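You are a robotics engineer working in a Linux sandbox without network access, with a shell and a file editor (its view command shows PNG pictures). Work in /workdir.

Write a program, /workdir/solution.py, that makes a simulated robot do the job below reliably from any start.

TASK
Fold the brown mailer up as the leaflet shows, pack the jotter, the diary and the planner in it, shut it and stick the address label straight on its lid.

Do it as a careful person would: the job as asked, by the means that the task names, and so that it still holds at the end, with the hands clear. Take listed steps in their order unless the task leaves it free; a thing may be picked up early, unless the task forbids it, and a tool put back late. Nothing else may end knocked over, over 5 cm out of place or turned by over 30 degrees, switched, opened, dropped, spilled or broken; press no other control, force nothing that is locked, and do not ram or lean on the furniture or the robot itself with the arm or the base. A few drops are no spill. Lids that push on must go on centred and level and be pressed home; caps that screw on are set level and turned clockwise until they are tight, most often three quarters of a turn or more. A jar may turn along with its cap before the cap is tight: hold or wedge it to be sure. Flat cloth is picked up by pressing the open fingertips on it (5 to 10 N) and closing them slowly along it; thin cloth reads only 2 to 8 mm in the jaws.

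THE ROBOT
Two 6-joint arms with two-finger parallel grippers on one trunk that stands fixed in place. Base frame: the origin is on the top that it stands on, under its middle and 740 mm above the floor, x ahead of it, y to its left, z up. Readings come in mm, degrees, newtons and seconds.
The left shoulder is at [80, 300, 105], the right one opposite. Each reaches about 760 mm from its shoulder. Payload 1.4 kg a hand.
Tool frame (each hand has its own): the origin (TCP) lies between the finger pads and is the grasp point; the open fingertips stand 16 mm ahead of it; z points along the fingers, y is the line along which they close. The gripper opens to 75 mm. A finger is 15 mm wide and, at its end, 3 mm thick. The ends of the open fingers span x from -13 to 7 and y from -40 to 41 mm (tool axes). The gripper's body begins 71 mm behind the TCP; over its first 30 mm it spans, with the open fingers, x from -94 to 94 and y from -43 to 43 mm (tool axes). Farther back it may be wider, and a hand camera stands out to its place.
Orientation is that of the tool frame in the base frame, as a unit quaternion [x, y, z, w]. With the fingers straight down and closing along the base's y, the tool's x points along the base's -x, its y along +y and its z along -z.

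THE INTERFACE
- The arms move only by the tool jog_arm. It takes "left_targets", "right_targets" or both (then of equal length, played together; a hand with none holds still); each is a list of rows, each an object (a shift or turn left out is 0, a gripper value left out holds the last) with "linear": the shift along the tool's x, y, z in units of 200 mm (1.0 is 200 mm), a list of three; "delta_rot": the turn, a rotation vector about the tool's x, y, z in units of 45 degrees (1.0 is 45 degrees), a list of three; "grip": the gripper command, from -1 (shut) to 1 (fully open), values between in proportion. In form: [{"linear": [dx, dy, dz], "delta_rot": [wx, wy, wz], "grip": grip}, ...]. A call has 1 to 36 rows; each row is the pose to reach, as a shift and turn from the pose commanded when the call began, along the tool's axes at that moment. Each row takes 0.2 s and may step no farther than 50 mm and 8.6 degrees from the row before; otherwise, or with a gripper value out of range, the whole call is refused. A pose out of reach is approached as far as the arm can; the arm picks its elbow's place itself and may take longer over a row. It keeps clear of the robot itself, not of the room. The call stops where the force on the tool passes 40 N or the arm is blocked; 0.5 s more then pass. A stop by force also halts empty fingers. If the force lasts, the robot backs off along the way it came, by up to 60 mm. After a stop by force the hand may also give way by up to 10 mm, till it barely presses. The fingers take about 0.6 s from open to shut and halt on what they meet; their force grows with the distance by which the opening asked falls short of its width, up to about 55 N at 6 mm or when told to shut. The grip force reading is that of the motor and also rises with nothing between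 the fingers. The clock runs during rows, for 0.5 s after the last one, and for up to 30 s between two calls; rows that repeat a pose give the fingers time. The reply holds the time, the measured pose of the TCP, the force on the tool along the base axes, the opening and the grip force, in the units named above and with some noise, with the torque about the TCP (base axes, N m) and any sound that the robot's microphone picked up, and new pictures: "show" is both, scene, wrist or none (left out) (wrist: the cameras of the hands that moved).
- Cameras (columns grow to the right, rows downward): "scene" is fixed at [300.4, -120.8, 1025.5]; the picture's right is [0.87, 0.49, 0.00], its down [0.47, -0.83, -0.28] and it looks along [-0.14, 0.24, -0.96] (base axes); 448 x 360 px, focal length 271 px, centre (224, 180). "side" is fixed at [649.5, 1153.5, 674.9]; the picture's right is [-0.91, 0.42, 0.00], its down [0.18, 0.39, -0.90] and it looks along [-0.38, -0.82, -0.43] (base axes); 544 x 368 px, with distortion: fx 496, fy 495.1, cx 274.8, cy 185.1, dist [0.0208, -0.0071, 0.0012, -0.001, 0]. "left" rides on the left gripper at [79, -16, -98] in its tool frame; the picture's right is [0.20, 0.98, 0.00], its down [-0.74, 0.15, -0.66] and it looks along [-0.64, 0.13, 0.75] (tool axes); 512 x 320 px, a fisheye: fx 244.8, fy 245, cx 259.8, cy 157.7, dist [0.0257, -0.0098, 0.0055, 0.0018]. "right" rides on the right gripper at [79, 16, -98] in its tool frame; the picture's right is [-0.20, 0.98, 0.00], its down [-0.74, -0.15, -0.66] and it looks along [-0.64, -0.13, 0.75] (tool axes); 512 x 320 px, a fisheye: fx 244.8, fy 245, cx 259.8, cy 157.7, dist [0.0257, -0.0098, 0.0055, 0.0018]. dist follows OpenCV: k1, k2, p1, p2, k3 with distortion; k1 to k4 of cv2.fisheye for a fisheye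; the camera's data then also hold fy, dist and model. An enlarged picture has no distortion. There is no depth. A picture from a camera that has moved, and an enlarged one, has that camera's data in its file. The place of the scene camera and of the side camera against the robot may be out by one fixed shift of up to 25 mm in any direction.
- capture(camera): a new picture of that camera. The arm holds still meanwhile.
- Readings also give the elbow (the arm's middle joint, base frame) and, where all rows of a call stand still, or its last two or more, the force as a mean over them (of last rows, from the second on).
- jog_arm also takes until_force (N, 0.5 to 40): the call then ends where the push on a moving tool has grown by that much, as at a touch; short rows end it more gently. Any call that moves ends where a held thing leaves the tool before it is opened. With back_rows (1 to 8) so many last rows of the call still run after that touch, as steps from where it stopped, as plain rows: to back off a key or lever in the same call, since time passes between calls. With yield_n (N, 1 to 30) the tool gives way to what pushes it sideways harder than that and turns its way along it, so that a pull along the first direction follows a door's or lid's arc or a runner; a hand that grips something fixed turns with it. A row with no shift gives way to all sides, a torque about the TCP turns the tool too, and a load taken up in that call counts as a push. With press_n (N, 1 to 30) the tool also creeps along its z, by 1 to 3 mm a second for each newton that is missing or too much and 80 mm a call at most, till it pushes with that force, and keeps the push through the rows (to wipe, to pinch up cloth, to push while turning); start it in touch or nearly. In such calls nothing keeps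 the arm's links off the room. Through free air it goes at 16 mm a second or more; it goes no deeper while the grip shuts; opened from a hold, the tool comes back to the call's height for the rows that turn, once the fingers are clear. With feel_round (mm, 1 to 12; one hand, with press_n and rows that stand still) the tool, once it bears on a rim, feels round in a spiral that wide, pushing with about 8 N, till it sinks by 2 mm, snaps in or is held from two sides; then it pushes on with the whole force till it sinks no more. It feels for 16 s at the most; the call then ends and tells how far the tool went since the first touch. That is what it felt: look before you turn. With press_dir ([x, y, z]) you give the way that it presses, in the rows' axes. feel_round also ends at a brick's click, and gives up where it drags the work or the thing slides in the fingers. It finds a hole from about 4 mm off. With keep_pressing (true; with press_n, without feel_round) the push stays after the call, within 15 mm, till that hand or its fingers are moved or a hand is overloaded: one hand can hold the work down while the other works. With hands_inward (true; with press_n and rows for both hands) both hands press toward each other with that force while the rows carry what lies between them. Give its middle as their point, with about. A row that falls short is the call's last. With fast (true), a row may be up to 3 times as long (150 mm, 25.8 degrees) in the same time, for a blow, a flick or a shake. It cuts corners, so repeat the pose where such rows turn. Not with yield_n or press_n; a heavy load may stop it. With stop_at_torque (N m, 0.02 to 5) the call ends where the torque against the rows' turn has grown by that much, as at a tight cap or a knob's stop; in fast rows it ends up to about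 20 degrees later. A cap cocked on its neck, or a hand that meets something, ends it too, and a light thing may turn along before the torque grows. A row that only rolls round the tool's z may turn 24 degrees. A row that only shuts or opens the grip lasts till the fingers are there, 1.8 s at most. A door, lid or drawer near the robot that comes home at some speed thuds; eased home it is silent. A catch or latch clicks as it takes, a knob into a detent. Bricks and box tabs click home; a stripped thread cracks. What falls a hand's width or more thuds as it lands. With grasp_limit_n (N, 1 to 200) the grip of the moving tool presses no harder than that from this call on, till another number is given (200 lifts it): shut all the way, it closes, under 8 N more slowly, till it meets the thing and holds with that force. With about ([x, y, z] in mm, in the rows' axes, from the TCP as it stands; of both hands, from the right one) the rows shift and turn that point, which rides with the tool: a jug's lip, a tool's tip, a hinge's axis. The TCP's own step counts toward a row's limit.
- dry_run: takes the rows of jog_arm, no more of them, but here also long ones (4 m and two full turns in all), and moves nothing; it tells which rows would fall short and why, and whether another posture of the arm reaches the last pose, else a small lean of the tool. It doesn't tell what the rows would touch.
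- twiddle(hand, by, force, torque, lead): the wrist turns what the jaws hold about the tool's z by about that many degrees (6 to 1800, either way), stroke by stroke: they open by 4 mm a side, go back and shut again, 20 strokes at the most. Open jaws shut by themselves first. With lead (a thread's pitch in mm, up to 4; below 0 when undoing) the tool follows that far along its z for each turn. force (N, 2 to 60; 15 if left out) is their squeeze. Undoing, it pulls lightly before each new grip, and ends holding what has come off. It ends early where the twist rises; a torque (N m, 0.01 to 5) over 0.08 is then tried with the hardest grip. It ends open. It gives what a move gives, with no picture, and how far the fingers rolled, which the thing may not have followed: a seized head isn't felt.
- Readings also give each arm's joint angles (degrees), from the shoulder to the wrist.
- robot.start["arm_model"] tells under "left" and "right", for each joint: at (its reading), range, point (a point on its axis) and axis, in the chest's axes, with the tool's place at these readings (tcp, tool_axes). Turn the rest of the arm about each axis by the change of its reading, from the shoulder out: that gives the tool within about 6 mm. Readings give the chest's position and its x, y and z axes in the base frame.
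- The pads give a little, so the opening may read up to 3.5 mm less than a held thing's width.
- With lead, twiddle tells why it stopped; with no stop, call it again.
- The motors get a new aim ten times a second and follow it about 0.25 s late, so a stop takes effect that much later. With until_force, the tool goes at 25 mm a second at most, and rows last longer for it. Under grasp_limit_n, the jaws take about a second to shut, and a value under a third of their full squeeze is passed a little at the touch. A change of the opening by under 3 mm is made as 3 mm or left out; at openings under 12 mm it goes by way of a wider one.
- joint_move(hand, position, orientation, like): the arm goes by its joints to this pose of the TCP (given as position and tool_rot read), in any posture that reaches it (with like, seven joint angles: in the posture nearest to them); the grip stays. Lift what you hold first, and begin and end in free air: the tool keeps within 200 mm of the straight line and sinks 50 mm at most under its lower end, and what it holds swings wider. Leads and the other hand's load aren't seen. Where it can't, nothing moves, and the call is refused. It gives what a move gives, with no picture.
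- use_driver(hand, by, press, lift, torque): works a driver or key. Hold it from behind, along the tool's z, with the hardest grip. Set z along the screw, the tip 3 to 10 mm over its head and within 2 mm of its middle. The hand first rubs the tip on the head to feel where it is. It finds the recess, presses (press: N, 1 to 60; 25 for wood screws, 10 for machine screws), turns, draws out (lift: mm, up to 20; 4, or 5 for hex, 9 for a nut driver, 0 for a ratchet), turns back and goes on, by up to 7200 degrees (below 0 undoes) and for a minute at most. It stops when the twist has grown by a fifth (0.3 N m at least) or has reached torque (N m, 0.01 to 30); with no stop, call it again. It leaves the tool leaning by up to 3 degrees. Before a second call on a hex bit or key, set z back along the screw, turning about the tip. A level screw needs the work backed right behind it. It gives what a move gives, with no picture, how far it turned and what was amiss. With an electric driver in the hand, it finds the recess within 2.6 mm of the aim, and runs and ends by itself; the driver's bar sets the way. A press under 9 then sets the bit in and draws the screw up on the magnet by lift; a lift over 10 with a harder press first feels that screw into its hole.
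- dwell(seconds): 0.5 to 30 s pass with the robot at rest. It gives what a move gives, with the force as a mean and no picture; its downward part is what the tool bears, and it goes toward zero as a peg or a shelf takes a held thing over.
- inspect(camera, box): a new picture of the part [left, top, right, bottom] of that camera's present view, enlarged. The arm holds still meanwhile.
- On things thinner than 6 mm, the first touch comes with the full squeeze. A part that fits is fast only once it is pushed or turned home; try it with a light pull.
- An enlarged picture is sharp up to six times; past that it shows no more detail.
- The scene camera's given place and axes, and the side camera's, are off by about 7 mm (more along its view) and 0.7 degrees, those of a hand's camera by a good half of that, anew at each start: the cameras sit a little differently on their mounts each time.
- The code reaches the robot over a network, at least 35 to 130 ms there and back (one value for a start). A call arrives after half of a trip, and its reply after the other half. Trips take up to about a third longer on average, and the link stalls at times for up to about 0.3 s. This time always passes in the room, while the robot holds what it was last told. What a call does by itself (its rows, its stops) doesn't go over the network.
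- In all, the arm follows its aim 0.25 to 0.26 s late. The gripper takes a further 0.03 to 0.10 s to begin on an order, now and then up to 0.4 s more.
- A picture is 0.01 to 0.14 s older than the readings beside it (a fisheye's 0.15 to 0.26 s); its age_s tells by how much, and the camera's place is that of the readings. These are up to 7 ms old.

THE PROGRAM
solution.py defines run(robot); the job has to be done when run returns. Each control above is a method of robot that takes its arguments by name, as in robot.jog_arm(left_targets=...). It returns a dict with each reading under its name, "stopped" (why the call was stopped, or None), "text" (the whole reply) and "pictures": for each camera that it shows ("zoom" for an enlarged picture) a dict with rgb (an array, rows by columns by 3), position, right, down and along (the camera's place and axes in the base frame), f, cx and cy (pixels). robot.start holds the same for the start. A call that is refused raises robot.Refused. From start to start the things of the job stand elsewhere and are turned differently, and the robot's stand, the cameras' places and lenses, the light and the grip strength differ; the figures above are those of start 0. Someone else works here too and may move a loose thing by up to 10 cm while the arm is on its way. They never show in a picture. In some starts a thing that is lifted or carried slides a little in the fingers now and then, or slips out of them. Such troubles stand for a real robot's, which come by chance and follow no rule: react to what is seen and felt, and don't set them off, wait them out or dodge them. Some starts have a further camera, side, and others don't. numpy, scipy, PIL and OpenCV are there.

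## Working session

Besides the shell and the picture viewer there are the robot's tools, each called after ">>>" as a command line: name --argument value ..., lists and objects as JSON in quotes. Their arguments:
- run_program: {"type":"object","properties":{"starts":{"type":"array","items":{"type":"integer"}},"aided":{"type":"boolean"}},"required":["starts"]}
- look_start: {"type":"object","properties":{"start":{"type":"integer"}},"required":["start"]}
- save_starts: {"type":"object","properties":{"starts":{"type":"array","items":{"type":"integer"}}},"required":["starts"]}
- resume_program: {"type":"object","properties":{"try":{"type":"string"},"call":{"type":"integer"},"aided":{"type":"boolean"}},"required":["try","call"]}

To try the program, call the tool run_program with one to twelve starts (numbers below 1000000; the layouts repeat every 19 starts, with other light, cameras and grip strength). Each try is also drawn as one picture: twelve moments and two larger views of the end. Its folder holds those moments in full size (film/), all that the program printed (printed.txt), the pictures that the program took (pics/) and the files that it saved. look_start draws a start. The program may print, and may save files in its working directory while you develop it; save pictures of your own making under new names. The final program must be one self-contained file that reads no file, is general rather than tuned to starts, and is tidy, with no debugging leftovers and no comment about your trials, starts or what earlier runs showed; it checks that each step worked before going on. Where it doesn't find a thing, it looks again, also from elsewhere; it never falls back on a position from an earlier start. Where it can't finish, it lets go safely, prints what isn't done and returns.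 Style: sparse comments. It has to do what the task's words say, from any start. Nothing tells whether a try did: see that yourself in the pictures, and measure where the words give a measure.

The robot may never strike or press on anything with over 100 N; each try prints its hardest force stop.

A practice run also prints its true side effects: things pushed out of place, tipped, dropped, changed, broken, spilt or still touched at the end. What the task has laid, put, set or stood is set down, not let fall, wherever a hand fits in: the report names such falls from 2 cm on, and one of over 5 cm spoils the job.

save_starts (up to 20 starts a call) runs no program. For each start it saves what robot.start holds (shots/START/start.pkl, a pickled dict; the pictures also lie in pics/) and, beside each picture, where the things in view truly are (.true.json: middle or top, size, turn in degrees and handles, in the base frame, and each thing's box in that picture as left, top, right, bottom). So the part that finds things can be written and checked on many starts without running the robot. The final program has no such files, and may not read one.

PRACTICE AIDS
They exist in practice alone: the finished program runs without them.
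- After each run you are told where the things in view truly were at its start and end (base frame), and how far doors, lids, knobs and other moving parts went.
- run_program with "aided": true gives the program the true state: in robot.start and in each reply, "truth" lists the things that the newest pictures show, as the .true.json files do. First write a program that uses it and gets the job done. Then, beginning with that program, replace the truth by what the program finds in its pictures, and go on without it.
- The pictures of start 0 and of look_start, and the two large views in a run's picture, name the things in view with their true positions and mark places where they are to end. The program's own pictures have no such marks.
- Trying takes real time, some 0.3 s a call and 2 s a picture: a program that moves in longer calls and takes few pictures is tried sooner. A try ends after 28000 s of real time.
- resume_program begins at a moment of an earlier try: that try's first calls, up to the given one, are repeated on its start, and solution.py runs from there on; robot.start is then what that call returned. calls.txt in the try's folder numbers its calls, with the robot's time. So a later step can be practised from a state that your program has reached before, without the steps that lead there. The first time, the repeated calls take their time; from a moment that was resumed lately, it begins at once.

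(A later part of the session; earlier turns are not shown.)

```bash
cd /workdir && cat src/arm.py src/base.py src/solids.py
```

```text
class Trouble(Exception):
    pass


class Arm:
    """Poses are the true ones: the motors' readings, corrected by the offsets that the hand camera has shown."""

    SPEED = vec(1, 1, 1, 0.6, 0.6, 0.4)

    def __init__(self, rig, side):
        self.rig, self.side = rig, side
        self.kin = Kinematics(rig.start['arm_model'][side], np.array(rig.start['chest position']))
        self.offsets, self.place, self.mount = np.zeros(6), np.eye(4), np.eye(4)
        self.load, self.bears = np.zeros((0, 4)), False
        self.read(rig.start)
        self.told, self.goal = self.shown, self.T

    def read(self, reply):
        s = self.side + '_'
        if s + 'position' in reply:
            self.shown = pose(reply[s + 'position'], Rot.from_quat(reply[s + 'tool_rot']).as_matrix())
            self.q = self.kin.inverse(self.shown)[0]
            self.force, self.opening = np.array(reply[s + 'contact_force']), reply[s + 'opening']

    @property
    def T(self):
        return self.forward(self.q)

    def forward(self, q):
        return self.place @ self.kin.forward(q + self.offsets)

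    def solve(self, G):
        """The motors' angles for a pose, and their margin to the limits (below 0: out of reach)."""
        q, stretch = self.kin.inverse(inv(self.place) @ np.asarray(G))
        q = q - self.offsets
        return q, np.minimum(stretch, np.minimum(q - self.kin.lo, self.kin.hi - q).min(-1))

    def balls(self, q=None, opening=None):
        q = self.q if q is None else q
        hand = np.vstack([hand_balls(self.side, self.opening if opening is None else opening), self.load])
        return np.concatenate([moved(self.forward(q), hand), link_balls(self.kin, q + self.offsets)], -2)

    def clearance(self, q, solids, opening=None):
        balls = self.balls(q, opening)
        hand, others = balls[..., :-16, :], np.vstack([self.other.balls(), self.rig.columns[self.other.side]])
        joints, t = self.kin.skeleton(q)[..., :2, None, :], np.linspace(0, 0.6, 6)[:, None]
        upper = joints[..., 0, :, :] * (1 - t) + joints[..., 1, :, :] * t
        own = ball_gap(hand, np.concatenate([upper, np.where(t, 43, 50) + 0 * upper[..., :1]], -1))
        own = np.minimum(own, solid_gaps(self.rig.feet, hand).min(-1))
        return np.minimum(np.minimum(solid_gaps(solids, balls).min(-1), own), ball_gap(balls, others) - 15)

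    def follow(self, path, widths=None, hold=0, **how):
        """Plays a path of true poses."""
        q, margin = self.solve(path)
        if margin.min() < -12:
            raise Trouble(f'out of reach for the {self.side} arm')
        for _ in range(4):
            near = self.forward(np.clip(q, self.kin.lo + 3, self.kin.hi - 3))
            near[:, :3, 3] = np.array(path)[:, :3, 3]
            q = self.solve(near)[0]
        todo = list(zip(self.kin.forward(np.clip(q, self.kin.lo + 2.5, self.kin.hi - 2.5)), widths or [None] * len(q)))
        todo += todo[-1:] * hold
        self.goal, misses = path[-1], 0
        while todo:
            todo = [(P, width) for (A, _), (B, width) in zip([(self.told, None)] + todo, todo) for P in stepped([A, B], 48, 8.3)]
            part, back = todo[:36], inv(self.told)
            rows = [{'linear': ((back @ P)[:3, 3] / 200).tolist(), 'delta_rot': (rotvec((back @ P)[:3, :3]) / 45).tolist(),
                     **({} if width is None else {'grip': float(np.clip(width / 37.5 - 1, -1, 1))})} for P, width in part]
            reply = self.rig.call('jog_arm', **{self.side + '_targets': rows}, **how)
            why = reply['stopped'] or next((text for key, text in reply.items() if 'out of reach' in key), None)
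            if not why:
                self.told, todo = part[-1][0], todo[36:]
                continue
            row = int((re.findall(r'row (\d+)', why) or [1])[0])
            self.told, todo, misses = self.shown, todo[row:], misses + 1
            if 'held thing left' in why and not self.bears:
                continue
            if reply['stopped'] or misses > 5 or np.max(gap(self.shown, part[row - 1][0])) > (15 if todo else 7):
                self.goal = self.T
                raise Trouble(f'the {self.side} arm: {why}')

    def line(self, *goals, step=15, turn=6, width=None, hold=0, **how):
        path = stepped([self.goal, *goals], step, turn)
        self.follow(path, [width] * len(path), hold, **how)

    def back_along(self, path, most=99):
        reached = int(np.argmin([sum(gap(P, self.T)) for P in path]))
        self.follow(path[reached::-1][:most])

    def grip(self, width, **how):
        self.follow([self.goal], [width], **how)
        return self.opening

    def settle(self, within=1.5, times=3):
        for _ in range(times):
            d, a = gap(self.T, self.goal)
            if d < within and a < within:
                break
            self.told = self.shown
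            self.follow([self.goal], hold=1)

    def route(self, q0, q1, solids, opening, berth):
        """A way through joint space that keeps its distance, by two trees grown toward each other."""
        ends = np.array([q0, q1])
        room = self.clearance(ends, solids, opening) - 1

        def length(a, b):
            return np.linalg.norm((a - b) * self.SPEED, axis=-1)

        def free(a, b):
            q = np.linspace(a, b, 2 + int(length(a, b) / 1.5))
            need = np.minimum(berth, (room + 0.8 * np.maximum(length(q[:, None], ends) - 2, 0)).min(-1))
            bad = self.clearance(q, solids, opening) < need
            return q[:bad.argmax()] if bad.any() else q, not bad.any()

        way = [q0, q1] if free(q0, q1)[1] else None
        trees, random = ([[q0]], [[q1]]), self.rig.random
        for i in range(250):
            if way:
                break
            target = q0 + random.random() * (q1 - q0) + random.normal(size=6) * (8 + i / 10) / self.SPEED
            target = np.clip(target, self.kin.lo + 5, self.kin.hi - 5)
            branches = []
            for tree in trees[::1 if i % 2 else -1]:
                branch = tree[length(np.array([b[-1] for b in tree]), target).argmin()]
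                part, reached = free(branch[-1], target)
                if len(part) < 3 and not reached:
                    break
                target = part[-1]
                tree.append(branch + [target])
                branches.append(tree[-1])
            if len(branches) == 2 and reached:
                way = trees[0][-1] + trees[1][-1][-2::-1]
        if not way:
            return self.route(q0, q1, solids, opening, berth - 13) if berth > 15 else None
        for _ in range(3 if len(way) > 2 else 0):
            fine = np.vstack([np.linspace(a, b, 3, endpoint=False) for a, b in zip(way, way[1:])] + [way[-1]])[::-1]
            way, i = [fine[0]], 0
            while i < len(fine) - 1:
                i = next((j for j in range(len(fine) - 1, i + 1, -1) if free(fine[i], fine[j])[1]), i + 1)
                way.append(fine[i])
        return way if np.allclose(way[0], q0) else way[::-1]

    def travel(self, G, width=None):
        q1, margin = self.solve(G)
        if margin < 0:
            raise Trouble(f'out of reach for the {self.side} arm')
        if width is not None and abs(width - self.opening) > 4:
            self.grip(width)
        for berth in (25, 25, 38):
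            self.told = self.shown
            way = self.route(self.q, q1, self.rig.solids(), self.opening, berth)
            if not way:
                continue
            path = [self.T]
            for a, b in zip(way, way[1:]):
                n = 2 + int(np.abs((b - a) * self.SPEED).max() / 2.5)
                path += list(self.forward(a + (b - a) * np.sin(np.linspace(0, math.pi / 2, n)[1:, None]) ** 2))
            try:
                self.follow(path[1:])
                return self.settle(2.5, 2)
            except Trouble:
                self.back_along(path, 12)
        raise Trouble(f'no free way for the {self.side} arm')

    def eased(self, G, margin=7):
        """The pose, leaned outward about the TCP as far as the wrist needs."""
        for _ in range(3):
            over = self.solve(G)[0][3] - self.kin.hi[3] + margin
            if over > 0:
                across = unit(np.cross(G[:3, 3] - self.kin.foot, EZ))
                G = pose(G[:3, 3], rot(across, 0.8 * over) @ G[:3, :3])
        return G

    def withdraw(self, distance=50, width=None):
        self.line(self.eased(self.goal @ pose((0, 0, -distance))), width=width)


def stepped(poses, step, turn):
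    path = []
    for A, B in zip(poses, poses[1:]):
        d, a = gap(A, B)
        n = max(1, math.ceil(d / step), math.ceil(a / turn))
        path += [blend(A, B, (i + 1) / n) for i in range(n)]
    return path


class Rig:
    def __init__(self, robot):
        self.robot, self.start, self.random = robot, robot.start, np.random.default_rng(0)
        self.left, self.right = self.arms = Arm(self, 'left'), Arm(self, 'right')
        self.left.other, self.right.other = self.right, self.left
        self.columns = {a.side: np.array([(*a.kin.foot[:2], z, 60) for z in (20, 60, 100)]) for a in self.arms}
        self.feet = [block(pose(a.kin.foot), (-37, 37), (-105, 105), 0, 64) for a in self.arms]

    def call(self, name, **arguments):
        reply = getattr(self.robot, name)(**arguments)
        for arm in self.arms:
            arm.read(reply)
        return reply
import math
import re
from contextlib import suppress
from itertools import product
import numpy as np
import cv2
from scipy.spatial.transform import Rotation as Rot
from scipy.optimize import least_squares

EX, EY, EZ = np.eye(3)
DOWN = np.diag([-1.0, 1.0, -1.0])
JOINTS = [0, 1, 3, 4, 5, 6]


def vec(*a):
    return np.array(a, float)


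def unit(v):
    v = np.asarray(v, float)
    return v / np.linalg.norm(v)


def rot(axis, deg):
    x, y, z = axis
    c, s = math.cos(math.radians(deg)), math.sin(math.radians(deg))
    k = 1 - c
    return np.array([[c + x * x * k, x * y * k - z * s, x * z * k + y * s],
                     [x * y * k + z * s, c + y * y * k, y * z * k - x * s],
                     [x * z * k - y * s, y * z * k + x * s, c + z * z * k]])


def rotvec(R):
    return np.degrees(Rot.from_matrix(R).as_rotvec())


def from_rotvec(w):
    a = float(np.linalg.norm(w))
    return rot(np.asarray(w) / a, a) if a > 1e-9 else np.eye(3)


def pose(p=(0, 0, 0), R=None):
    T = np.eye(4)
    T[:3, 3] = p
    if R is not None:
        T[:3, :3] = R
    return T


def inv(T):
    return pose(-T[:3, :3].T @ T[:3, 3], T[:3, :3].T)


def apply(T, P):
    return np.asarray(P, float) @ T[:3, :3].T + T[:3, 3]


def hinge(point, axis, deg):
    R = rot(axis, deg)
    return pose(point - R @ point, R)


def blend(A, B, t):
    w = rotvec(A[:3, :3].T @ B[:3, :3])
    return pose(A[:3, 3] + t * (B[:3, 3] - A[:3, 3]), A[:3, :3] @ from_rotvec(t * w))


def gap(A, B):
    return np.linalg.norm(A[:3, 3] - B[:3, 3]), np.linalg.norm(rotvec(A[:3, :3].T @ B[:3, :3]))


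def wrap(a, period=360.0):
    return (a + period / 2) % period - period / 2


def aim(z, x=None, y=None):
    """Tool axes with the fingers along z, and x or y as near as may be to the one given."""
    z = unit(z)
    if x is not None:
        y = unit(np.cross(z, x))
    x = unit(np.cross(y, z))
    return np.column_stack([x, np.cross(z, x), z])


def shift(T, d):
    return pose(T[:3, 3] + d, T[:3, :3])


def flat_pose(x, y, yaw, z=0.0):
    return pose((x, y, z), rot(EZ, yaw))


def heading(v):
    return math.degrees(math.atan2(v[1], v[0]))


def yaw_of(T):
    return heading(T[:3, 1]) - 90


def toward(az, lean, roll=0):
    """Fingers leaning from straight down toward an azimuth; at roll 0 the camera trails them."""
    return rot(EZ, az) @ rot(EY, -lean) @ DOWN @ rot(EZ, roll)


def tip_at(p, R, part=(-2, 0, 16)):
    return pose(np.asarray(p, float) - R @ np.asarray(part, float), R)
def hand_balls(side, opening):
    """The hand as balls (x, y, z, radius) in tool axes."""
    finger = np.array([(-2, 2, 10, 7), (-6, 3, -3, 10), (-8, 5, -20, 13), (-28, 6, -24, 12), (-10, 10, -42, 16),
                       (-38, 10, -44, 16), (-66, 11, -52, 14)], float) + (0, opening / 2, 0, 0)
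    half, s = max(31, opening / 2 + 17), -1 if side == 'left' else 1
    body = [(x, y, -72, 18) for x in (-78, -44, -10) for y in np.linspace(-half, half, 4)]
    rest = [(-44, 0, -100, 33), (-44, 0, -135, 34), (-44, 0, -166, 36),
            (15, 5 * s, -116, 10), (50, 11 * s, -112, 10), (86, 17 * s, -105, 19)]
    return np.vstack([finger, finger * (1, -1, 1, 1), body, rest])


def moved(T, balls):
    centres = balls[:, :3] @ np.swapaxes(T[..., :3, :3], -1, -2) + T[..., None, :3, 3]
    return np.concatenate([centres, np.broadcast_to(balls[:, 3:], centres.shape[:-1] + (1,))], -1)


def link_balls(kin, q):
    """The arm as sixteen balls; the last is the motor that stands out from the wrist."""
    p, t = kin.skeleton(q), np.linspace(0, 1, 8)[:, None]
    across = np.cross(EZ, p[..., :1, :] - kin.foot) / kin.shoulder.real
    centres = [p[..., i, None, :] + u * (p[..., i + 1, None, :] - p[..., i, None, :]) for i, u in ((0, t[2:]), (1, t[1:]), (2, t[3::4]))]
    centres = np.concatenate(centres + [p[..., 3:, :] + 0.65 * np.cross(p[..., 3:, :] - p[..., 2:3, :], across)], -2)
    return np.concatenate([centres, np.full(centres.shape[:-1] + (1,), 40.0)], -1)


def ball_gap(a, b):
    a, b = a[..., :, None, :], b[..., None, :, :]
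    d = np.linalg.norm(a[..., :3] - b[..., :3], axis=-1) - a[..., 3] - b[..., 3]
    return d.min((-1, -2))


def prism(T, outline, low, high):
    """The planes of a convex outline, raised from low to high in the frame T: twelve sides, then two faces."""
    hull = cv2.convexHull(np.array(outline, np.float32))[:, 0].astype(float)
    hull, sides = np.resize(hull, (12, 2)), np.resize(np.roll(hull, -1, 0) - hull, (12, 2))
    flat = sides[:, ::-1] * (1, -1) / np.linalg.norm(sides, axis=1)[:, None]
    normals = np.vstack([np.c_[flat, np.zeros(12)], EZ, -EZ]) @ T[:3, :3].T
    return np.c_[normals, np.r_[(flat * hull).sum(1), high, -low] + normals @ T[:3, 3]]


def block(T, x, y, low, high):
    return prism(T, [(x[0], y[0]), (x[1], y[0]), (x[1], y[1]), (x[0], y[1])], low, high)


def post(p, r, high):
    return prism(pose((*p[:2], 0)), [(r * math.cos(a), r * math.sin(a)) for a in np.arange(8) * math.pi / 4], 0, high)


def solid_gaps(solids, balls):
    """The clearance between the balls and each solid."""
    planes = np.asarray(solids, np.float32).transpose(1, 0, 2)
    points = balls[..., :3].astype(np.float32)
    d = [points @ p[:, :3].T - p[:, 3] for p in planes]
    side, face = np.maximum.reduce(d[:12]), np.maximum(d[12], d[13])
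    depth = np.hypot(np.maximum(side, 0), np.maximum(face, 0)) + np.minimum(np.maximum(side, face), 0)
    return (depth - balls[..., 3:]).min(-2)
```

```bash
cd /workdir && cat src/mailer.py src/kin.py src/camera.py src/fit.py
```

```text
CARD = 3.0
BROWN = vec(0.16, 0.22)


def mirrored(half):
    return half + [(x, -y) for x, y in half[::-1]]


def mailer_panels():
    """Each panel: its parent, its crease (a point, and the axis that folds it in) and its outline on the flat blank."""
    notch = [(124 - 11 * math.cos(a), 11 * math.sin(a)) for a in np.radians([15, 45, 70, 90])]
    round_end = [(-275 - 22 * math.sin(a), 60.3 + 22 * math.cos(a)) for a in np.radians([90, 68, 45, 22, 0])]
    wing = [(-126.5, 87.5), (-128, 96), (-132, 105), (-139, 114.5), (-149, 124), (-162, 134.5), (-176, 143),
            (-212, 143), (-232, 87.5)]
    ear = [(62, 95), (122, 95), (119.5, 125), (105.5, 149.5), (65.5, 149.5), (62, 146)]
    inner = [(56.2, 169.8), (53.3, 233), (42, 233), (41, 235.7), (22, 235.7), (21, 233)]
    inner += [(-x, y) for x, y in inner[::-1]]
    panels = {
        'base': (None, None, None, mirrored([(-59, 98), (59, 98)])),
        'front': ('base', (59, 0), -EY, mirrored(notch + [(124, 95), (59, 95)])),
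        'back': ('base', (-59, 0), EY, mirrored([(-124, 95), (-59, 95)])),
        'lid': ('back', (-124, 0), EY, mirrored([(-239, 87.5), (-124, 87.5)])),
        'tuck': ('lid', (-239, 0), EY, mirrored(round_end + [(-239, 82.3)])),
    }
    for s, tag in ((1, '+'), (-1, '-')):
        for name, parent, y, outline in (
                ('front ear', 'front', 95, ear),
                ('back ear', 'back', 95, [(-x, y) for x, y in ear]),
                ('wing', 'lid', 87.5, wing),
                ('outer', 'base', 98, [(-60.5, 98), (60.5, 98), (60.5, 163.3), (-60.5, 163.3)]),
                ('top', 'outer' + tag, 163.3, [(-56.5, 163.3), (56.5, 163.3), (56.5, 169.8), (-56.5, 169.8)]),
                ('inner', 'top' + tag, 169.8, inner)):
            panels[name + tag] = (parent, (0, s * y), s * EX, [(u, s * v) for u, v in outline])
    return panels


PANELS = mailer_panels()


def panel_poses(M, folds):
    """Where each panel's flat coordinates lie, for the mailer's pose M and the creases' angles."""
    out = {}
    for name, (parent, point, axis, _) in PANELS.items():
        out[name] = M if parent is None else out[parent] @ hinge(vec(*point, CARD / 2), axis, folds.get(name, 0.0))
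    return out


def inside(outline, P):
    """Which of the points lie within the outline."""
    hit = np.zeros(P.shape[:-1], bool)
    for (x0, y0), (x1, y1) in zip(outline, outline[1:] + outline[:1]):
        if y0 != y1:
            hit ^= ((y0 > P[..., 1]) != (y1 > P[..., 1])) & (P[..., 0] < x0 + (P[..., 1] - y0) * (x1 - x0) / (y1 - y0))
    return hit


def rim(name, spacing):
    """Points along a panel's outline, with outward normals."""
    outline = np.array(PANELS[name][3], float)
    after = np.roll(outline, -1, 0)
    turn = np.sign(np.sum(outline[:, 0] * after[:, 1] - outline[:, 1] * after[:, 0]))
    points, normals = [], []
    for a, b in zip(outline, after):
        length = np.linalg.norm(b - a)
        n = max(1, round(length / spacing))
        for t in (np.arange(n) + 0.5) / n:
            points.append([*(a + t * (b - a)), 0])
            normals.append(turn * vec(b[1] - a[1], a[0] - b[0], 0) / length)
    return np.array(points), np.array(normals)


def cut_edges(name):
    """The part of a panel's rim that is cut, not creased."""
    points, normals = rim(name, 5)
    cut = np.ones(len(points), bool)
    for other, (parent, _, axis, outline) in PANELS.items():
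        if name == parent or other == PANELS[name][0]:
            cut &= ~inside(outline, points + normals)
    return points, normals, cut


RIMS = {name: cut_edges(name) for name in PANELS}
CORNERS = {name: np.array([(*p, CARD / 2) for p in stepped_outline]) for name, stepped_outline in
           ((name, [a + t * (b - a) for a, b in zip(np.array(p[3], float), np.roll(p[3], -1, 0))
                    for t in np.arange(0, 1, 1 / math.ceil(np.linalg.norm(b - a) / 30))]) for name, p in PANELS.items())}


def crease_frame(M, folds, name):
    """On the crease: x leads from the parent out into the unfolded panel, y is the way it folds, z runs along."""
    parent, point, axis, _ = PANELS[name]
    return panel_poses(M, folds)[parent] @ pose((*point, CARD / 2), np.column_stack([np.cross(EZ, axis), EZ, axis]))
def spin(axis, radians):
    i, j = (axis + 1) % 3, (axis + 2) % 3
    R = np.zeros(np.shape(radians) + (3, 3))
    R[..., axis, axis] = 1
    R[..., i, i] = R[..., j, j] = np.cos(radians)
    R[..., j, i], R[..., i, j] = np.sin(radians), -np.sin(radians)
    return R


class Kinematics:
    """One arm: a turn, three pitch joints, a side swing and a roll. Poses and angles may be stacked."""

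    def __init__(self, model, chest):
        at = np.array(model['at'])[JOINTS]
        self.lo, self.hi = np.array(model['range'])[JOINTS].T
        self.square = vec(0, 0, 90, 90, 90, 0)
        T, points, axes = np.eye(4), [], []
        for j, change in zip(JOINTS, self.square - at):
            point, axis = model['point'][j] + chest, unit(model['axis'][j])
            points.append(apply(T, point))
            axes.append(T[:3, :3] @ axis)
            T = T @ hinge(point, axis, change)
        tcp = apply(T, model['tcp'] + chest)
        self.foot = vec(*points[0][:2], 0)
        self.sign = np.sign([axes[0][2], axes[4][0], axes[5][2]])
        wrist = vec(points[5][0], points[5][1], points[4][2])
        corners = [complex(p[0] - self.foot[0], p[2]) for p in (*points[1:4], wrist)]
        self.shoulder, self.links = corners[0], np.diff(corners)
        self.wrist = DOWN @ (wrist - tcp)

    def skeleton(self, q):
        """Shoulder, elbow, pitch joint and wrist."""
        d = np.radians(np.asarray(q, float) - self.square)
        steps = self.links * np.exp(-1j * np.cumsum(d[..., 1:4], -1))
        c = self.shoulder + np.cumsum(np.concatenate([0 * steps[..., :1], steps], -1), -1)
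        az = self.sign[0] * d[..., :1]
        return self.foot + np.stack([c.real * np.cos(az), c.real * np.sin(az), c.imag], -1)

    def forward(self, q):
        d = np.radians(np.asarray(q, float) - self.square)
        R = (spin(2, self.sign[0] * d[..., 0]) @ spin(1, d[..., 1:4].sum(-1)) @ spin(0, self.sign[1] * d[..., 4])
             @ spin(2, self.sign[2] * d[..., 5]) @ DOWN)
        T = np.zeros(d.shape[:-1] + (4, 4))
        T[..., :3, :3], T[..., :3, 3], T[..., 3, 3] = R, self.skeleton(q)[..., 3, :] - R @ self.wrist, 1
        return T

    def inverse(self, T):
        """Joint angles, and what is left of the arm's stretch."""
        T = np.asarray(T)
        w = T[..., :3, 3] + T[..., :3, :3] @ self.wrist - self.foot
        az = np.arctan2(w[..., 1], w[..., 0])
        R = T[..., :3, :3] @ DOWN
        c, s = np.cos(az)[..., None], np.sin(az)[..., None]
        x, y, z = c * R[..., 0, :] + s * R[..., 1, :], c * R[..., 1, :] - s * R[..., 0, :], R[..., 2, :]
        pitch, swing, roll = np.arctan2(x[..., 2], z[..., 2]), -np.arcsin(np.clip(y[..., 2], -1, 1)), np.arctan2(y[..., 0], y[..., 1])
        span = np.hypot(w[..., 0], w[..., 1]) + 1j * w[..., 2] - self.links[2] * np.exp(-1j * pitch) - self.shoulder
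        a, b, reach = *np.abs(self.links[:2]), np.abs(span)
        upper = np.angle(span) + np.arccos(np.clip((a * a + reach ** 2 - b * b) / (2 * a * reach), -1, 1))
        fore = np.angle(span - a * np.exp(1j * upper))
        first, second = np.angle(self.links[0]) - upper, np.angle(self.links[1]) - fore
        d = np.stack([self.sign[0] * az, first, second - first, pitch - second, self.sign[1] * swing, self.sign[2] * roll], -1)
        return self.square + np.degrees(d), (a + b - 6 - reach) / 2
def log_colour(rgb):
    """Red over green, green over blue, and brightness, all as logarithms."""
    f = np.log(cv2.GaussianBlur(np.asarray(rgb, np.float32), (0, 0), 0.8) + 8)
    return np.dstack([f[..., 0] - f[..., 1], f[..., 1] - f[..., 2], f[..., 1]])


def colour_cast(rgb):
    tints = log_colour(rgb)[..., :2].reshape(-1, 2)
    grey = np.zeros(2)
    for reach in (0.16, 0.1, 0.06):
        grey = np.median(tints[np.linalg.norm(tints - grey, axis=1) < reach], 0)
    return grey


class View:
    """A picture with its camera. T takes camera axes (right, down, along) to the base frame."""

    def __init__(self, pic, grey=(0, 0)):
        self.rgb = np.asarray(pic['rgb'])
        axes = np.column_stack([pic['right'], pic['down'], pic['along']])
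        self.T = self.given = pose(pic['position'], Rot.from_matrix(axes).as_matrix())
        self.f = vec(pic['f'], pic.get('fy', pic['f']))
        self.c = vec(pic['cx'], pic['cy']) - 0.5
        self.model, self.dist = pic.get('model'), pic.get('dist')
        colour = log_colour(self.rgb)
        self.tint, self.light = colour[..., :2] - np.float32(grey), np.ascontiguousarray(colour[..., 2])
        self.brown = self.tint @ np.float32(BROWN / (BROWN @ BROWN))
        astray = np.abs(self.tint @ np.float32(unit(BROWN[::-1] * (1, -1))))
        self.card = np.clip(np.minimum((self.brown - 0.35) / 0.35, (0.11 - astray) / 0.04), 0, 1)
        self.clear = (self.rgb.max(2) > 14).astype(np.float32)

    def project(self, P, T=None):
        p = apply(inv(self.T if T is None else T), P)
        x, y, z = p[..., 0], p[..., 1], p[..., 2]
        if self.model == 'fisheye':
            r = np.hypot(x, y) + 1e-9
            a = np.minimum(np.arctan2(r, z), 1.6)
            k = a * (1 + sum(d * a ** (2 * i + 2) for i, d in enumerate(self.dist))) / r
            u, v = k * x, k * y
        else:
            u, v = x / np.maximum(z, 1), y / np.maximum(z, 1)
        return np.stack([u, v], -1) * self.f + self.c

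    def sample(self, image, uv):
        uv = np.clip(uv, -1e4, 1e4).astype(np.float32)
        flat = uv.reshape(-1, uv.shape[-2], 2)
        return cv2.remap(image, flat[..., 0], flat[..., 1], cv2.INTER_LINEAR).reshape(uv.shape[:-1] + image.shape[2:])

    def hide(self, balls):
        """Marks what lies behind the balls as not seen."""
        turn = np.linspace(0, 2 * math.pi, 12, endpoint=False)[:, None]
        for *centre, r in balls:
            ray = centre - self.T[:3, 3]
            if ray @ self.T[:3, 2] > r:
                a = unit(np.cross(ray, self.T[:3, 0]))
                ring = centre + r * (np.cos(turn) * a + np.sin(turn) * np.cross(unit(ray), a))
                cv2.fillConvexPoly(self.clear, np.clip(self.project(ring), -5e3, 5e3).round().astype(np.int32), 0)
def silhouette(view, C, M, folds, shrink):
    """The mailer as the camera at C would see it, in a picture made so many times smaller."""
    h, w = view.card.shape
    image = np.zeros((h, w), np.uint8)
    for name, T in panel_poses(M, folds).items():
        uv = np.clip(view.project(apply(T, CORNERS[name]), C), -2e3, 2e3)
        cv2.fillPoly(image, [np.round(uv * 16).astype(np.int32)], 255, cv2.LINE_AA, 4)
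    return reduced(image, shrink).astype(np.float32) / 255


def reduced(image, shrink):
    return cv2.resize(image, None, fx=1 / shrink, fy=1 / shrink, interpolation=cv2.INTER_AREA)


def align(view, state, n, blurs=(20, 10, 4)):
    """Lays the silhouette on the brown in the picture. state(u) gives camera, mailer and folds for n unit errors."""
    u = np.zeros(n)
    for blur in blurs:
        shrink = max(2, blur // 2)
        card, clear = reduced(view.card, shrink), reduced(view.clear, shrink)

        def errors(u):
            image = (silhouette(view, *state(u), shrink) - card) * clear
            return np.r_[cv2.GaussianBlur(image, (0, 0), blur / shrink).ravel() * shrink / 8, 0.5 * u]

        u = descend(errors, u, 8, 0.05 + blur / 100)
    return u


def descend(errors, u, rounds, step):
    e = errors(u)
    for _ in range(rounds):
        J = np.column_stack([(errors(u + d) - e) / step for d in step * np.eye(len(u))])
        move = -np.linalg.solve(J.T @ J, J.T @ e)
        trials = [(errors(u + k * move), k) for k in (0.5, 1, 2)]
        better, k = min(trials, key=lambda t: t[0] @ t[0])
        if better @ better >= e @ e:
            break
        u, e = u + k * move, better
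        if np.abs(k * move).max() < 0.02:
            break
    return u


def overlap(view, C, M, folds):
    """How much of the mailer's silhouette is in sight, and how much of that is brown."""
    model = silhouette(view, C, M, folds, 2)
    seen = model * reduced(view.clear, 2)
    return seen.sum() / (model.sum() + 1), (seen * reduced(view.card, 2)).sum() / (seen.sum() + 1)


def first_card(poses, eye, P):
    """How far beyond each point the ray from the eye first meets card: below 0 in front of it, inf for none."""
    rays = P - eye
    length = np.linalg.norm(rays, axis=1)
    nearest = np.full(len(P), np.inf)
    for name, T in poses.items():
        e, d = apply(inv(T), eye), rays @ T[:3, :3]
        t = (CARD / 2 - e[2]) / np.where(np.abs(d[:, 2]) < 1e-6, 1e-6, d[:, 2])
        hit = inside(PANELS[name][3], e + t[:, None] * d) & (t > 0)
        nearest = np.where(hit, np.minimum(nearest, (t - 1) * length), nearest)
    return nearest


class Edges:
    """The mailer's outline against what is not card, as expected in a view and as found there."""

    def __init__(self, view, C, M, folds, reach):
        self.view, eye, poses = view, C[:3, 3], panel_poses(M, folds)
        local, owner, P, N, along = [], [], [], [], []
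        for i, (name, T) in enumerate(poses.items()):
            points, normals, _ = RIMS[name]
            e = apply(inv(T), eye)
            points = points + np.outer((((e - points) * normals).sum(1) > 0) != (e[2] > CARD / 2), CARD * EZ)
            local.append(points)
            owner += [i] * len(points)
            P.append(apply(T, points))
            N.append(normals @ T[:3, :3].T)
            along.append(np.cross(normals, EZ) @ T[:3, :3].T)
        local, owner, P, N, along = np.vstack(local), np.array(owner), np.vstack(P), np.vstack(N), np.vstack(along)
        out = np.cross(along, P - eye)
        out *= (np.sign((out * N).sum(1)) / np.linalg.norm(out, axis=1))[:, None]
        keep = np.isinf(first_card(poses, eye, P + 2.5 * out)) & np.isinf(first_card(poses, eye, P + 6 * out))
        keep &= np.isfinite(first_card(poses, eye, P - 5 * out))
        uv = view.project(P, C)
        n = view.project(P + along, C) - uv
        n = n[:, ::-1] * (1, -1) / (np.linalg.norm(n, axis=1)[:, None] + 1e-9)
        scale = ((view.project(P + out, C) - uv) * n).sum(1)
        n *= np.sign(scale)[:, None]
        keep &= view.sample(view.clear, uv[:, None] + np.array([-4, 0, 4])[:, None] * n[:, None]).min(1) > 0.9
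        self.expected, t = int(keep.sum()), np.arange(-reach - 2, reach + 2.1, 0.5)
        line = uv[:, None] + t[:, None] * n[:, None]
        brown = np.clip(view.sample(view.brown, line), -0.2, 1.3)
        drop, t = (brown[:, :-8] - brown[:, 8:]) * (view.sample(view.clear, line[:, 4:-4]) > 0.9), t[4:-4]
        at = (drop * (1 - 0.3 * (t / reach) ** 2)).argmax(1)
        peak = drop[np.arange(len(at)), at]
        weight = np.maximum(drop - 0.6 * peak[:, None], 0) * (np.abs(t - t[at, None]) < 3) + 1e-9
        keep &= peak > 0.35
        self.found = (uv + ((weight * t).sum(1) / weight.sum(1))[:, None] * n)[keep]
        self.local, self.owner, self.normals, self.scale = local[keep], owner[keep], n[keep], np.abs(scale[keep])

    def errors(self, C, poses):
        """In pixels."""
        T = np.array(list(poses.values()))[self.owner]
        P = np.einsum('nij,nj->ni', T[:, :3, :3], self.local) + T[:, :3, 3]
        return ((self.view.project(P, C) - self.found) * self.normals).sum(1)


def tamed(e, scale):
    return np.sign(e) * scale * np.sqrt(np.log1p((e / scale) ** 2))


def refine(view, state, u, reaches=(8, 4, 3)):
    for reach in reaches:
        edges = Edges(view, *state(u), reach)

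        def errors(u):
            C, M, folds = state(u)
            return np.r_[tamed(edges.errors(C, panel_poses(M, folds)), reach / 4) / 2, u]

        u = descend(errors, u, 5, 0.002)
    C, M, folds = state(u)
    edges.good = int((np.abs(edges.errors(C, panel_poses(M, folds))) < 1.3).sum())
    return u, edges


def nudged(T, u):
    return pose(T[:3, 3] + u[:3], from_rotvec(u[3:]) @ T[:3, :3])
```

```bash
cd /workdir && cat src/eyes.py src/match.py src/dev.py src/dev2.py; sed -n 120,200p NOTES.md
```

```text
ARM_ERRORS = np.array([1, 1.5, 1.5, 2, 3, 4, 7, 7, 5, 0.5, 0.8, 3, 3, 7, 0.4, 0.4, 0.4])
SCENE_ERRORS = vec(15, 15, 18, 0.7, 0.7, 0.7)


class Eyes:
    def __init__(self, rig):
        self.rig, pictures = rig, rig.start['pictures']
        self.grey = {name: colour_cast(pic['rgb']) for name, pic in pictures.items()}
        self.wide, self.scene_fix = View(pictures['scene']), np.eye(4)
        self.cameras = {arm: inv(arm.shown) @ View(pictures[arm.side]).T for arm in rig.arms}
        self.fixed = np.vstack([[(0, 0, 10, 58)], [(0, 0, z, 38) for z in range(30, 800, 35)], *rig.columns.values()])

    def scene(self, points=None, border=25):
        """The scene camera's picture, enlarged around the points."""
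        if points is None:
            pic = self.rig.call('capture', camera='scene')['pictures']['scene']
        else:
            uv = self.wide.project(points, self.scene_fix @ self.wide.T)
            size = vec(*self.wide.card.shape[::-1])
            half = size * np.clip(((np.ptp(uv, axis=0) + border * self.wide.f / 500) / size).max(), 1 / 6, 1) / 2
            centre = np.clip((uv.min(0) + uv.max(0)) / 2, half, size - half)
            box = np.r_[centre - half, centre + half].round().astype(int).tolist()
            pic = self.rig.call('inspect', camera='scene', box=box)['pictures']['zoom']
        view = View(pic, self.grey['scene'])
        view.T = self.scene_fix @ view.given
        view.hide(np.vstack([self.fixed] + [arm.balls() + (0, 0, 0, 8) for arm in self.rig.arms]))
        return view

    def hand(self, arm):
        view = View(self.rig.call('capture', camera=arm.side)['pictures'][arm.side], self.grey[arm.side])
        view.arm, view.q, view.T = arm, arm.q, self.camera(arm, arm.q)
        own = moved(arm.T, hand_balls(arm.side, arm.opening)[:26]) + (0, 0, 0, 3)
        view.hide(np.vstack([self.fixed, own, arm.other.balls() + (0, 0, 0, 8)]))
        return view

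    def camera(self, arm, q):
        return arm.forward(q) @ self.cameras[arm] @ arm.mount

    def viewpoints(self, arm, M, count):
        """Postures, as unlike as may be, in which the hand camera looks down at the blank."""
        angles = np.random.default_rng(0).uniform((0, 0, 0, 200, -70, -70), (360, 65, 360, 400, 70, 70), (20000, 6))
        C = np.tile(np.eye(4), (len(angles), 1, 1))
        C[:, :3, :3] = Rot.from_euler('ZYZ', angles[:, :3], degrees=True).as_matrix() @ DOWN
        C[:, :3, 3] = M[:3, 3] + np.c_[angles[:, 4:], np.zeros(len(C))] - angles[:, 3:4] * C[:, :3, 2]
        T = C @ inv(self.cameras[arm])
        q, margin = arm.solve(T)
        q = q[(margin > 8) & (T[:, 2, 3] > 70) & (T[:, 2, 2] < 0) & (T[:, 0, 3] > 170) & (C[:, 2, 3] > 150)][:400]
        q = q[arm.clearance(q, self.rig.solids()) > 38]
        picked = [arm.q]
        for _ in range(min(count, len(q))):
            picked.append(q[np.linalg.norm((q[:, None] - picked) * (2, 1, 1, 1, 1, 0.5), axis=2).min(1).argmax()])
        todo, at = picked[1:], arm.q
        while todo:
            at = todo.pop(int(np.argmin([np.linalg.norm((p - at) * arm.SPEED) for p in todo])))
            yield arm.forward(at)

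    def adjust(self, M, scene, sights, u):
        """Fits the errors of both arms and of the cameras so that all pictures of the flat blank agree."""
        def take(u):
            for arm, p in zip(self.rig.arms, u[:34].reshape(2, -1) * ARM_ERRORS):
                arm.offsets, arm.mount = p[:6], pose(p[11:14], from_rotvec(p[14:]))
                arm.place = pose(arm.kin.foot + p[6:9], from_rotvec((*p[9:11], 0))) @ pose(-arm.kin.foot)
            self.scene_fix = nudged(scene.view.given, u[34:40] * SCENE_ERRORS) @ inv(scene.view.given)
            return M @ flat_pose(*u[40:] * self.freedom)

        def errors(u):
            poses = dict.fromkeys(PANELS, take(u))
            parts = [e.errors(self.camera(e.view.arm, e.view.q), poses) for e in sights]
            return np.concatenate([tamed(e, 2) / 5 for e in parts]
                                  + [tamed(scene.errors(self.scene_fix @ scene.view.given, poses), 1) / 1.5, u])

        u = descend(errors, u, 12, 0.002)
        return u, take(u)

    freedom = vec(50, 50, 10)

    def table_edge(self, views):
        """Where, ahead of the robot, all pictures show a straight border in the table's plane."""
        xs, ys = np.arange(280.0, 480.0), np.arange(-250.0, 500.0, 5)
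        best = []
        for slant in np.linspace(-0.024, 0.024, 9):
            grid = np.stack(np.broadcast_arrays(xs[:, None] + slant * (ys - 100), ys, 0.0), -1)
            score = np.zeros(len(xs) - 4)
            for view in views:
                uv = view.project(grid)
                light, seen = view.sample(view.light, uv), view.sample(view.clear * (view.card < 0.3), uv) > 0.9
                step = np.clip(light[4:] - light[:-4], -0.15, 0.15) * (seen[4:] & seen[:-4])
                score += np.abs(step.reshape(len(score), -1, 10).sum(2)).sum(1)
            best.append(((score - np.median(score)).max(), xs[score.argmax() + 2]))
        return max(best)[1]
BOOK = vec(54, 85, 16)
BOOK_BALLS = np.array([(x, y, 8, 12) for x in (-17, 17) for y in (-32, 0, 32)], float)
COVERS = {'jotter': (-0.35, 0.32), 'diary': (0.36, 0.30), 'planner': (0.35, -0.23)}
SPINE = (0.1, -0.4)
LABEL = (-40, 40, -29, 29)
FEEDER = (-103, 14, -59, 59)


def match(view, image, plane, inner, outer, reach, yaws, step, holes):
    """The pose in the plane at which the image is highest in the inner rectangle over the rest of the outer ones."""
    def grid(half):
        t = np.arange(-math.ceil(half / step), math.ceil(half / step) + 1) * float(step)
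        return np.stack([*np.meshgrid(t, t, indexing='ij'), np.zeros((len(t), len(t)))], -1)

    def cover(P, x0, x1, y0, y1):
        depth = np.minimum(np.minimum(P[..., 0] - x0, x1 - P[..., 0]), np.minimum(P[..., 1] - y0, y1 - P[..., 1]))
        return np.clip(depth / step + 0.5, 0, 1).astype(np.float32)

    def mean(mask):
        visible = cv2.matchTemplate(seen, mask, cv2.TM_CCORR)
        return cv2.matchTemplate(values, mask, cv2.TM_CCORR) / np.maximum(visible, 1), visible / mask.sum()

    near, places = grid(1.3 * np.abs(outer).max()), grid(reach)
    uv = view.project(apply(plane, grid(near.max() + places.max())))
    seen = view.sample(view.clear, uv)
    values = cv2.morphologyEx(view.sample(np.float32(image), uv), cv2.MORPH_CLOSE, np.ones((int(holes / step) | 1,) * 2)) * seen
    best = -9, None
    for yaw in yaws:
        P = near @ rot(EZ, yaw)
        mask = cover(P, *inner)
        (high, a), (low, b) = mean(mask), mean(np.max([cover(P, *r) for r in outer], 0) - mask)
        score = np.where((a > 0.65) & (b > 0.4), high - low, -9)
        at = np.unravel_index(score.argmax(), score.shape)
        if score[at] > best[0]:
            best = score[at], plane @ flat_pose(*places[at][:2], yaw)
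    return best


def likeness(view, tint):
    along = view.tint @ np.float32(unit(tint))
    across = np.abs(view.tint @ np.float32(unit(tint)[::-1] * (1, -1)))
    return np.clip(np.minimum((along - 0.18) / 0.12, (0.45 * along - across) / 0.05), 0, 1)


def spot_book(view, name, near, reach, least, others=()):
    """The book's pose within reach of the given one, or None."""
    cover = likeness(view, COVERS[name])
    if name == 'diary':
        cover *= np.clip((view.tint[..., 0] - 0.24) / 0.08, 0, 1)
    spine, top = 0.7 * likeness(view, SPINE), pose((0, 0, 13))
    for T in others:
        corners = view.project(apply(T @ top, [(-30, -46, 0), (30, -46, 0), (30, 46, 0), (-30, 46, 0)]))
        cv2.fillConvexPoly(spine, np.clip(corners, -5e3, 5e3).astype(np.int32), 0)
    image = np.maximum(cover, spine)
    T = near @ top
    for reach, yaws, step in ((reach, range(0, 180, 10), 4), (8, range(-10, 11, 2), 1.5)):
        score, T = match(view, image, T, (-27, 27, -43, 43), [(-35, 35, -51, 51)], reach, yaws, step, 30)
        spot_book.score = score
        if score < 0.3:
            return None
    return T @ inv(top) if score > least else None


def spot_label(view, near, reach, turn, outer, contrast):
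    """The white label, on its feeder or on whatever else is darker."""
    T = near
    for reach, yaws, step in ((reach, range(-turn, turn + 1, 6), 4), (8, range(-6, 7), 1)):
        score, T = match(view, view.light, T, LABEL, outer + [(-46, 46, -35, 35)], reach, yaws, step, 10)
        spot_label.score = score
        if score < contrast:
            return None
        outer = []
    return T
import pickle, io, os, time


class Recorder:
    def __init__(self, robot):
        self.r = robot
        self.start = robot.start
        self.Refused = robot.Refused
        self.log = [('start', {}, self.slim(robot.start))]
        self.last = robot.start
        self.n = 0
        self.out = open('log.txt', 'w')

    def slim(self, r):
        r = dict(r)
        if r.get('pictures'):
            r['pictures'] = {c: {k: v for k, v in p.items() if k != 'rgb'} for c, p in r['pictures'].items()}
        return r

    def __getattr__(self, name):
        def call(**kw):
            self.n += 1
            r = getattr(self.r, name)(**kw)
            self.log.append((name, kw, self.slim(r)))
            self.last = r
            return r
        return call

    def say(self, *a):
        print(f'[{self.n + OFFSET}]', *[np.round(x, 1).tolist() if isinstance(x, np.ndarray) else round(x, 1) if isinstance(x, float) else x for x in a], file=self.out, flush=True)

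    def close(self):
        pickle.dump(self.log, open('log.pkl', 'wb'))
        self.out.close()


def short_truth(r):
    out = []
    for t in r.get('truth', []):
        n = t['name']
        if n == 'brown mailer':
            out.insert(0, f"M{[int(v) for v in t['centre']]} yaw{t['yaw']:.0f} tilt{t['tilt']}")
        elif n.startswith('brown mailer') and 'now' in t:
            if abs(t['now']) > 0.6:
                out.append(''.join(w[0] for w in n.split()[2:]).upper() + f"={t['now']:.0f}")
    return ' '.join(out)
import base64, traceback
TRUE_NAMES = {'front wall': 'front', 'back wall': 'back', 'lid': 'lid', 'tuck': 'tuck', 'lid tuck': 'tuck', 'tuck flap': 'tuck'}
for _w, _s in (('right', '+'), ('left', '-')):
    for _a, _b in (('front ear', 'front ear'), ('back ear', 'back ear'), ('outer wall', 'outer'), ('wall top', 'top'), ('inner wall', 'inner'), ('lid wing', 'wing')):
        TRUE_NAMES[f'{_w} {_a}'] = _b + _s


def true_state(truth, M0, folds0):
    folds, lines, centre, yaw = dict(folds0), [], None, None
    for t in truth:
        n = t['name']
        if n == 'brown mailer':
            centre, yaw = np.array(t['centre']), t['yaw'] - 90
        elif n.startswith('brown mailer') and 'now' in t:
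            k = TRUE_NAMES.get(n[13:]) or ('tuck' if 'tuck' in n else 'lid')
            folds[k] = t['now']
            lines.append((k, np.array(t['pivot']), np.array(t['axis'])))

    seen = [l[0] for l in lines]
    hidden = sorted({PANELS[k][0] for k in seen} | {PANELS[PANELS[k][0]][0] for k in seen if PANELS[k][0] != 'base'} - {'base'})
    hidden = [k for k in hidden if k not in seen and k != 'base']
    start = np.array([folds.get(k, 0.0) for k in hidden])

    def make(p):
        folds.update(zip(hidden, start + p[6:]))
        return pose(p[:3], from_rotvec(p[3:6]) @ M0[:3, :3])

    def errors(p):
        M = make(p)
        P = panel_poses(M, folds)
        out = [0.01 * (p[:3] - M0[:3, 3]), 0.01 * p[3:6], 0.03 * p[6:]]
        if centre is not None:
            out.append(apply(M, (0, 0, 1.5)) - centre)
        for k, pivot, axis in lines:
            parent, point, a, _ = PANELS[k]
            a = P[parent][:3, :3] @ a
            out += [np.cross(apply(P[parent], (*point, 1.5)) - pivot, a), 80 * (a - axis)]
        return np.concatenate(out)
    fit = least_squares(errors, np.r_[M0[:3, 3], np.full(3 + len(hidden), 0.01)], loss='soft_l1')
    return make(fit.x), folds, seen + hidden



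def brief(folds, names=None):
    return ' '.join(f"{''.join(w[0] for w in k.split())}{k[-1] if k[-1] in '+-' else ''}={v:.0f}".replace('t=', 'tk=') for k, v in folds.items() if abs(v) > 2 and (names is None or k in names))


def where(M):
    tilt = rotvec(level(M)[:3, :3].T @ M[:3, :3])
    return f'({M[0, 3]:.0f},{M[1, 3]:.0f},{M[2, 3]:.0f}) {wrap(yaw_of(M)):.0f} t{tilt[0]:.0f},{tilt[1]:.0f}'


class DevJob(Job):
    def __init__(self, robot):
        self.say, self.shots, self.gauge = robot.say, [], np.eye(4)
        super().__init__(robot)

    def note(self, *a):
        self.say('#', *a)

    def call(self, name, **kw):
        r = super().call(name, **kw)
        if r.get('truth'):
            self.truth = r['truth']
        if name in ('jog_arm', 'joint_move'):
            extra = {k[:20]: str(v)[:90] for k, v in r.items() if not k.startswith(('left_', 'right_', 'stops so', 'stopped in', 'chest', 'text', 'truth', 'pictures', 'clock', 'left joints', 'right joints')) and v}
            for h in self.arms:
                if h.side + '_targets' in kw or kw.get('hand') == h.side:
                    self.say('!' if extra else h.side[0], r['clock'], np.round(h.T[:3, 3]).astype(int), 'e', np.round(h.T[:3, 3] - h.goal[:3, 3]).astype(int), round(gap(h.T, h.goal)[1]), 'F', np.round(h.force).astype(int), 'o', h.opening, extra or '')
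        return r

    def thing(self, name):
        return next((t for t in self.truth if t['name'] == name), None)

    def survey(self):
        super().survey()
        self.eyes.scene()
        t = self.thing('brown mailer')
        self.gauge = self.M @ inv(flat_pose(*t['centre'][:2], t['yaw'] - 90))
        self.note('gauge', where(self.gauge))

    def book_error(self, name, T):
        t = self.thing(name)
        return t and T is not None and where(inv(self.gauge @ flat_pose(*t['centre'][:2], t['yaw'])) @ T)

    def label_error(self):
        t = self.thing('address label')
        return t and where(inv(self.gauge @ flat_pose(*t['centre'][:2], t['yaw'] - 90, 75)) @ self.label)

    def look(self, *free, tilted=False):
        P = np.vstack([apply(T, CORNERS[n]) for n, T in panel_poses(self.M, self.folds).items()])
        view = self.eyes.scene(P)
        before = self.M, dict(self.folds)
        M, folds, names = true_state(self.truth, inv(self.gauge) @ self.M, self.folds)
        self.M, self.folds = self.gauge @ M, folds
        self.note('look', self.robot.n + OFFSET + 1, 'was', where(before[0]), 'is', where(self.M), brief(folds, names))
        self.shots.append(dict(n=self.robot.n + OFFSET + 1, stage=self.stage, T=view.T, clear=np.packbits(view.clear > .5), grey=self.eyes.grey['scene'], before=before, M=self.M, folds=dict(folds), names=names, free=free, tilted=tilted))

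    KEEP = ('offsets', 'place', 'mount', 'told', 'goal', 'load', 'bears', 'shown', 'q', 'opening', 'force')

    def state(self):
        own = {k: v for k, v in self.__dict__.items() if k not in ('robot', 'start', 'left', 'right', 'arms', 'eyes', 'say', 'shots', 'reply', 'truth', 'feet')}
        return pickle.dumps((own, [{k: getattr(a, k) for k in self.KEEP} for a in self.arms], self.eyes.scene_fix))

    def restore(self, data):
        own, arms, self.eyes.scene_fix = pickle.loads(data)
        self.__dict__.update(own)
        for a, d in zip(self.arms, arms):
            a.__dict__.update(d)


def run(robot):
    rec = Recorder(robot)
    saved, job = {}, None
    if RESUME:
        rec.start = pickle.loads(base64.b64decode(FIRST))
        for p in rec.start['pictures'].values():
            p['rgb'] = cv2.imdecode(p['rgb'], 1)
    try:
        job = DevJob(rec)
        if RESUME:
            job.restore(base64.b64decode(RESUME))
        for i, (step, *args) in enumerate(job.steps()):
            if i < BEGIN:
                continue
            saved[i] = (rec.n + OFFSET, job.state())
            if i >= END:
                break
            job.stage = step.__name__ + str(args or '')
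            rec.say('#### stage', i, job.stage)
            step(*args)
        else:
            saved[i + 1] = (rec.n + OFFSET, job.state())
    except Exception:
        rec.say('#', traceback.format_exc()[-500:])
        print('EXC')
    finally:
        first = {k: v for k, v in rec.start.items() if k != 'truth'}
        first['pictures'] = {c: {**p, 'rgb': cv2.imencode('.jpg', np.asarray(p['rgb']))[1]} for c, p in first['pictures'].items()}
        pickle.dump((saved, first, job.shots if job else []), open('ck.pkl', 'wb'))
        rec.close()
```

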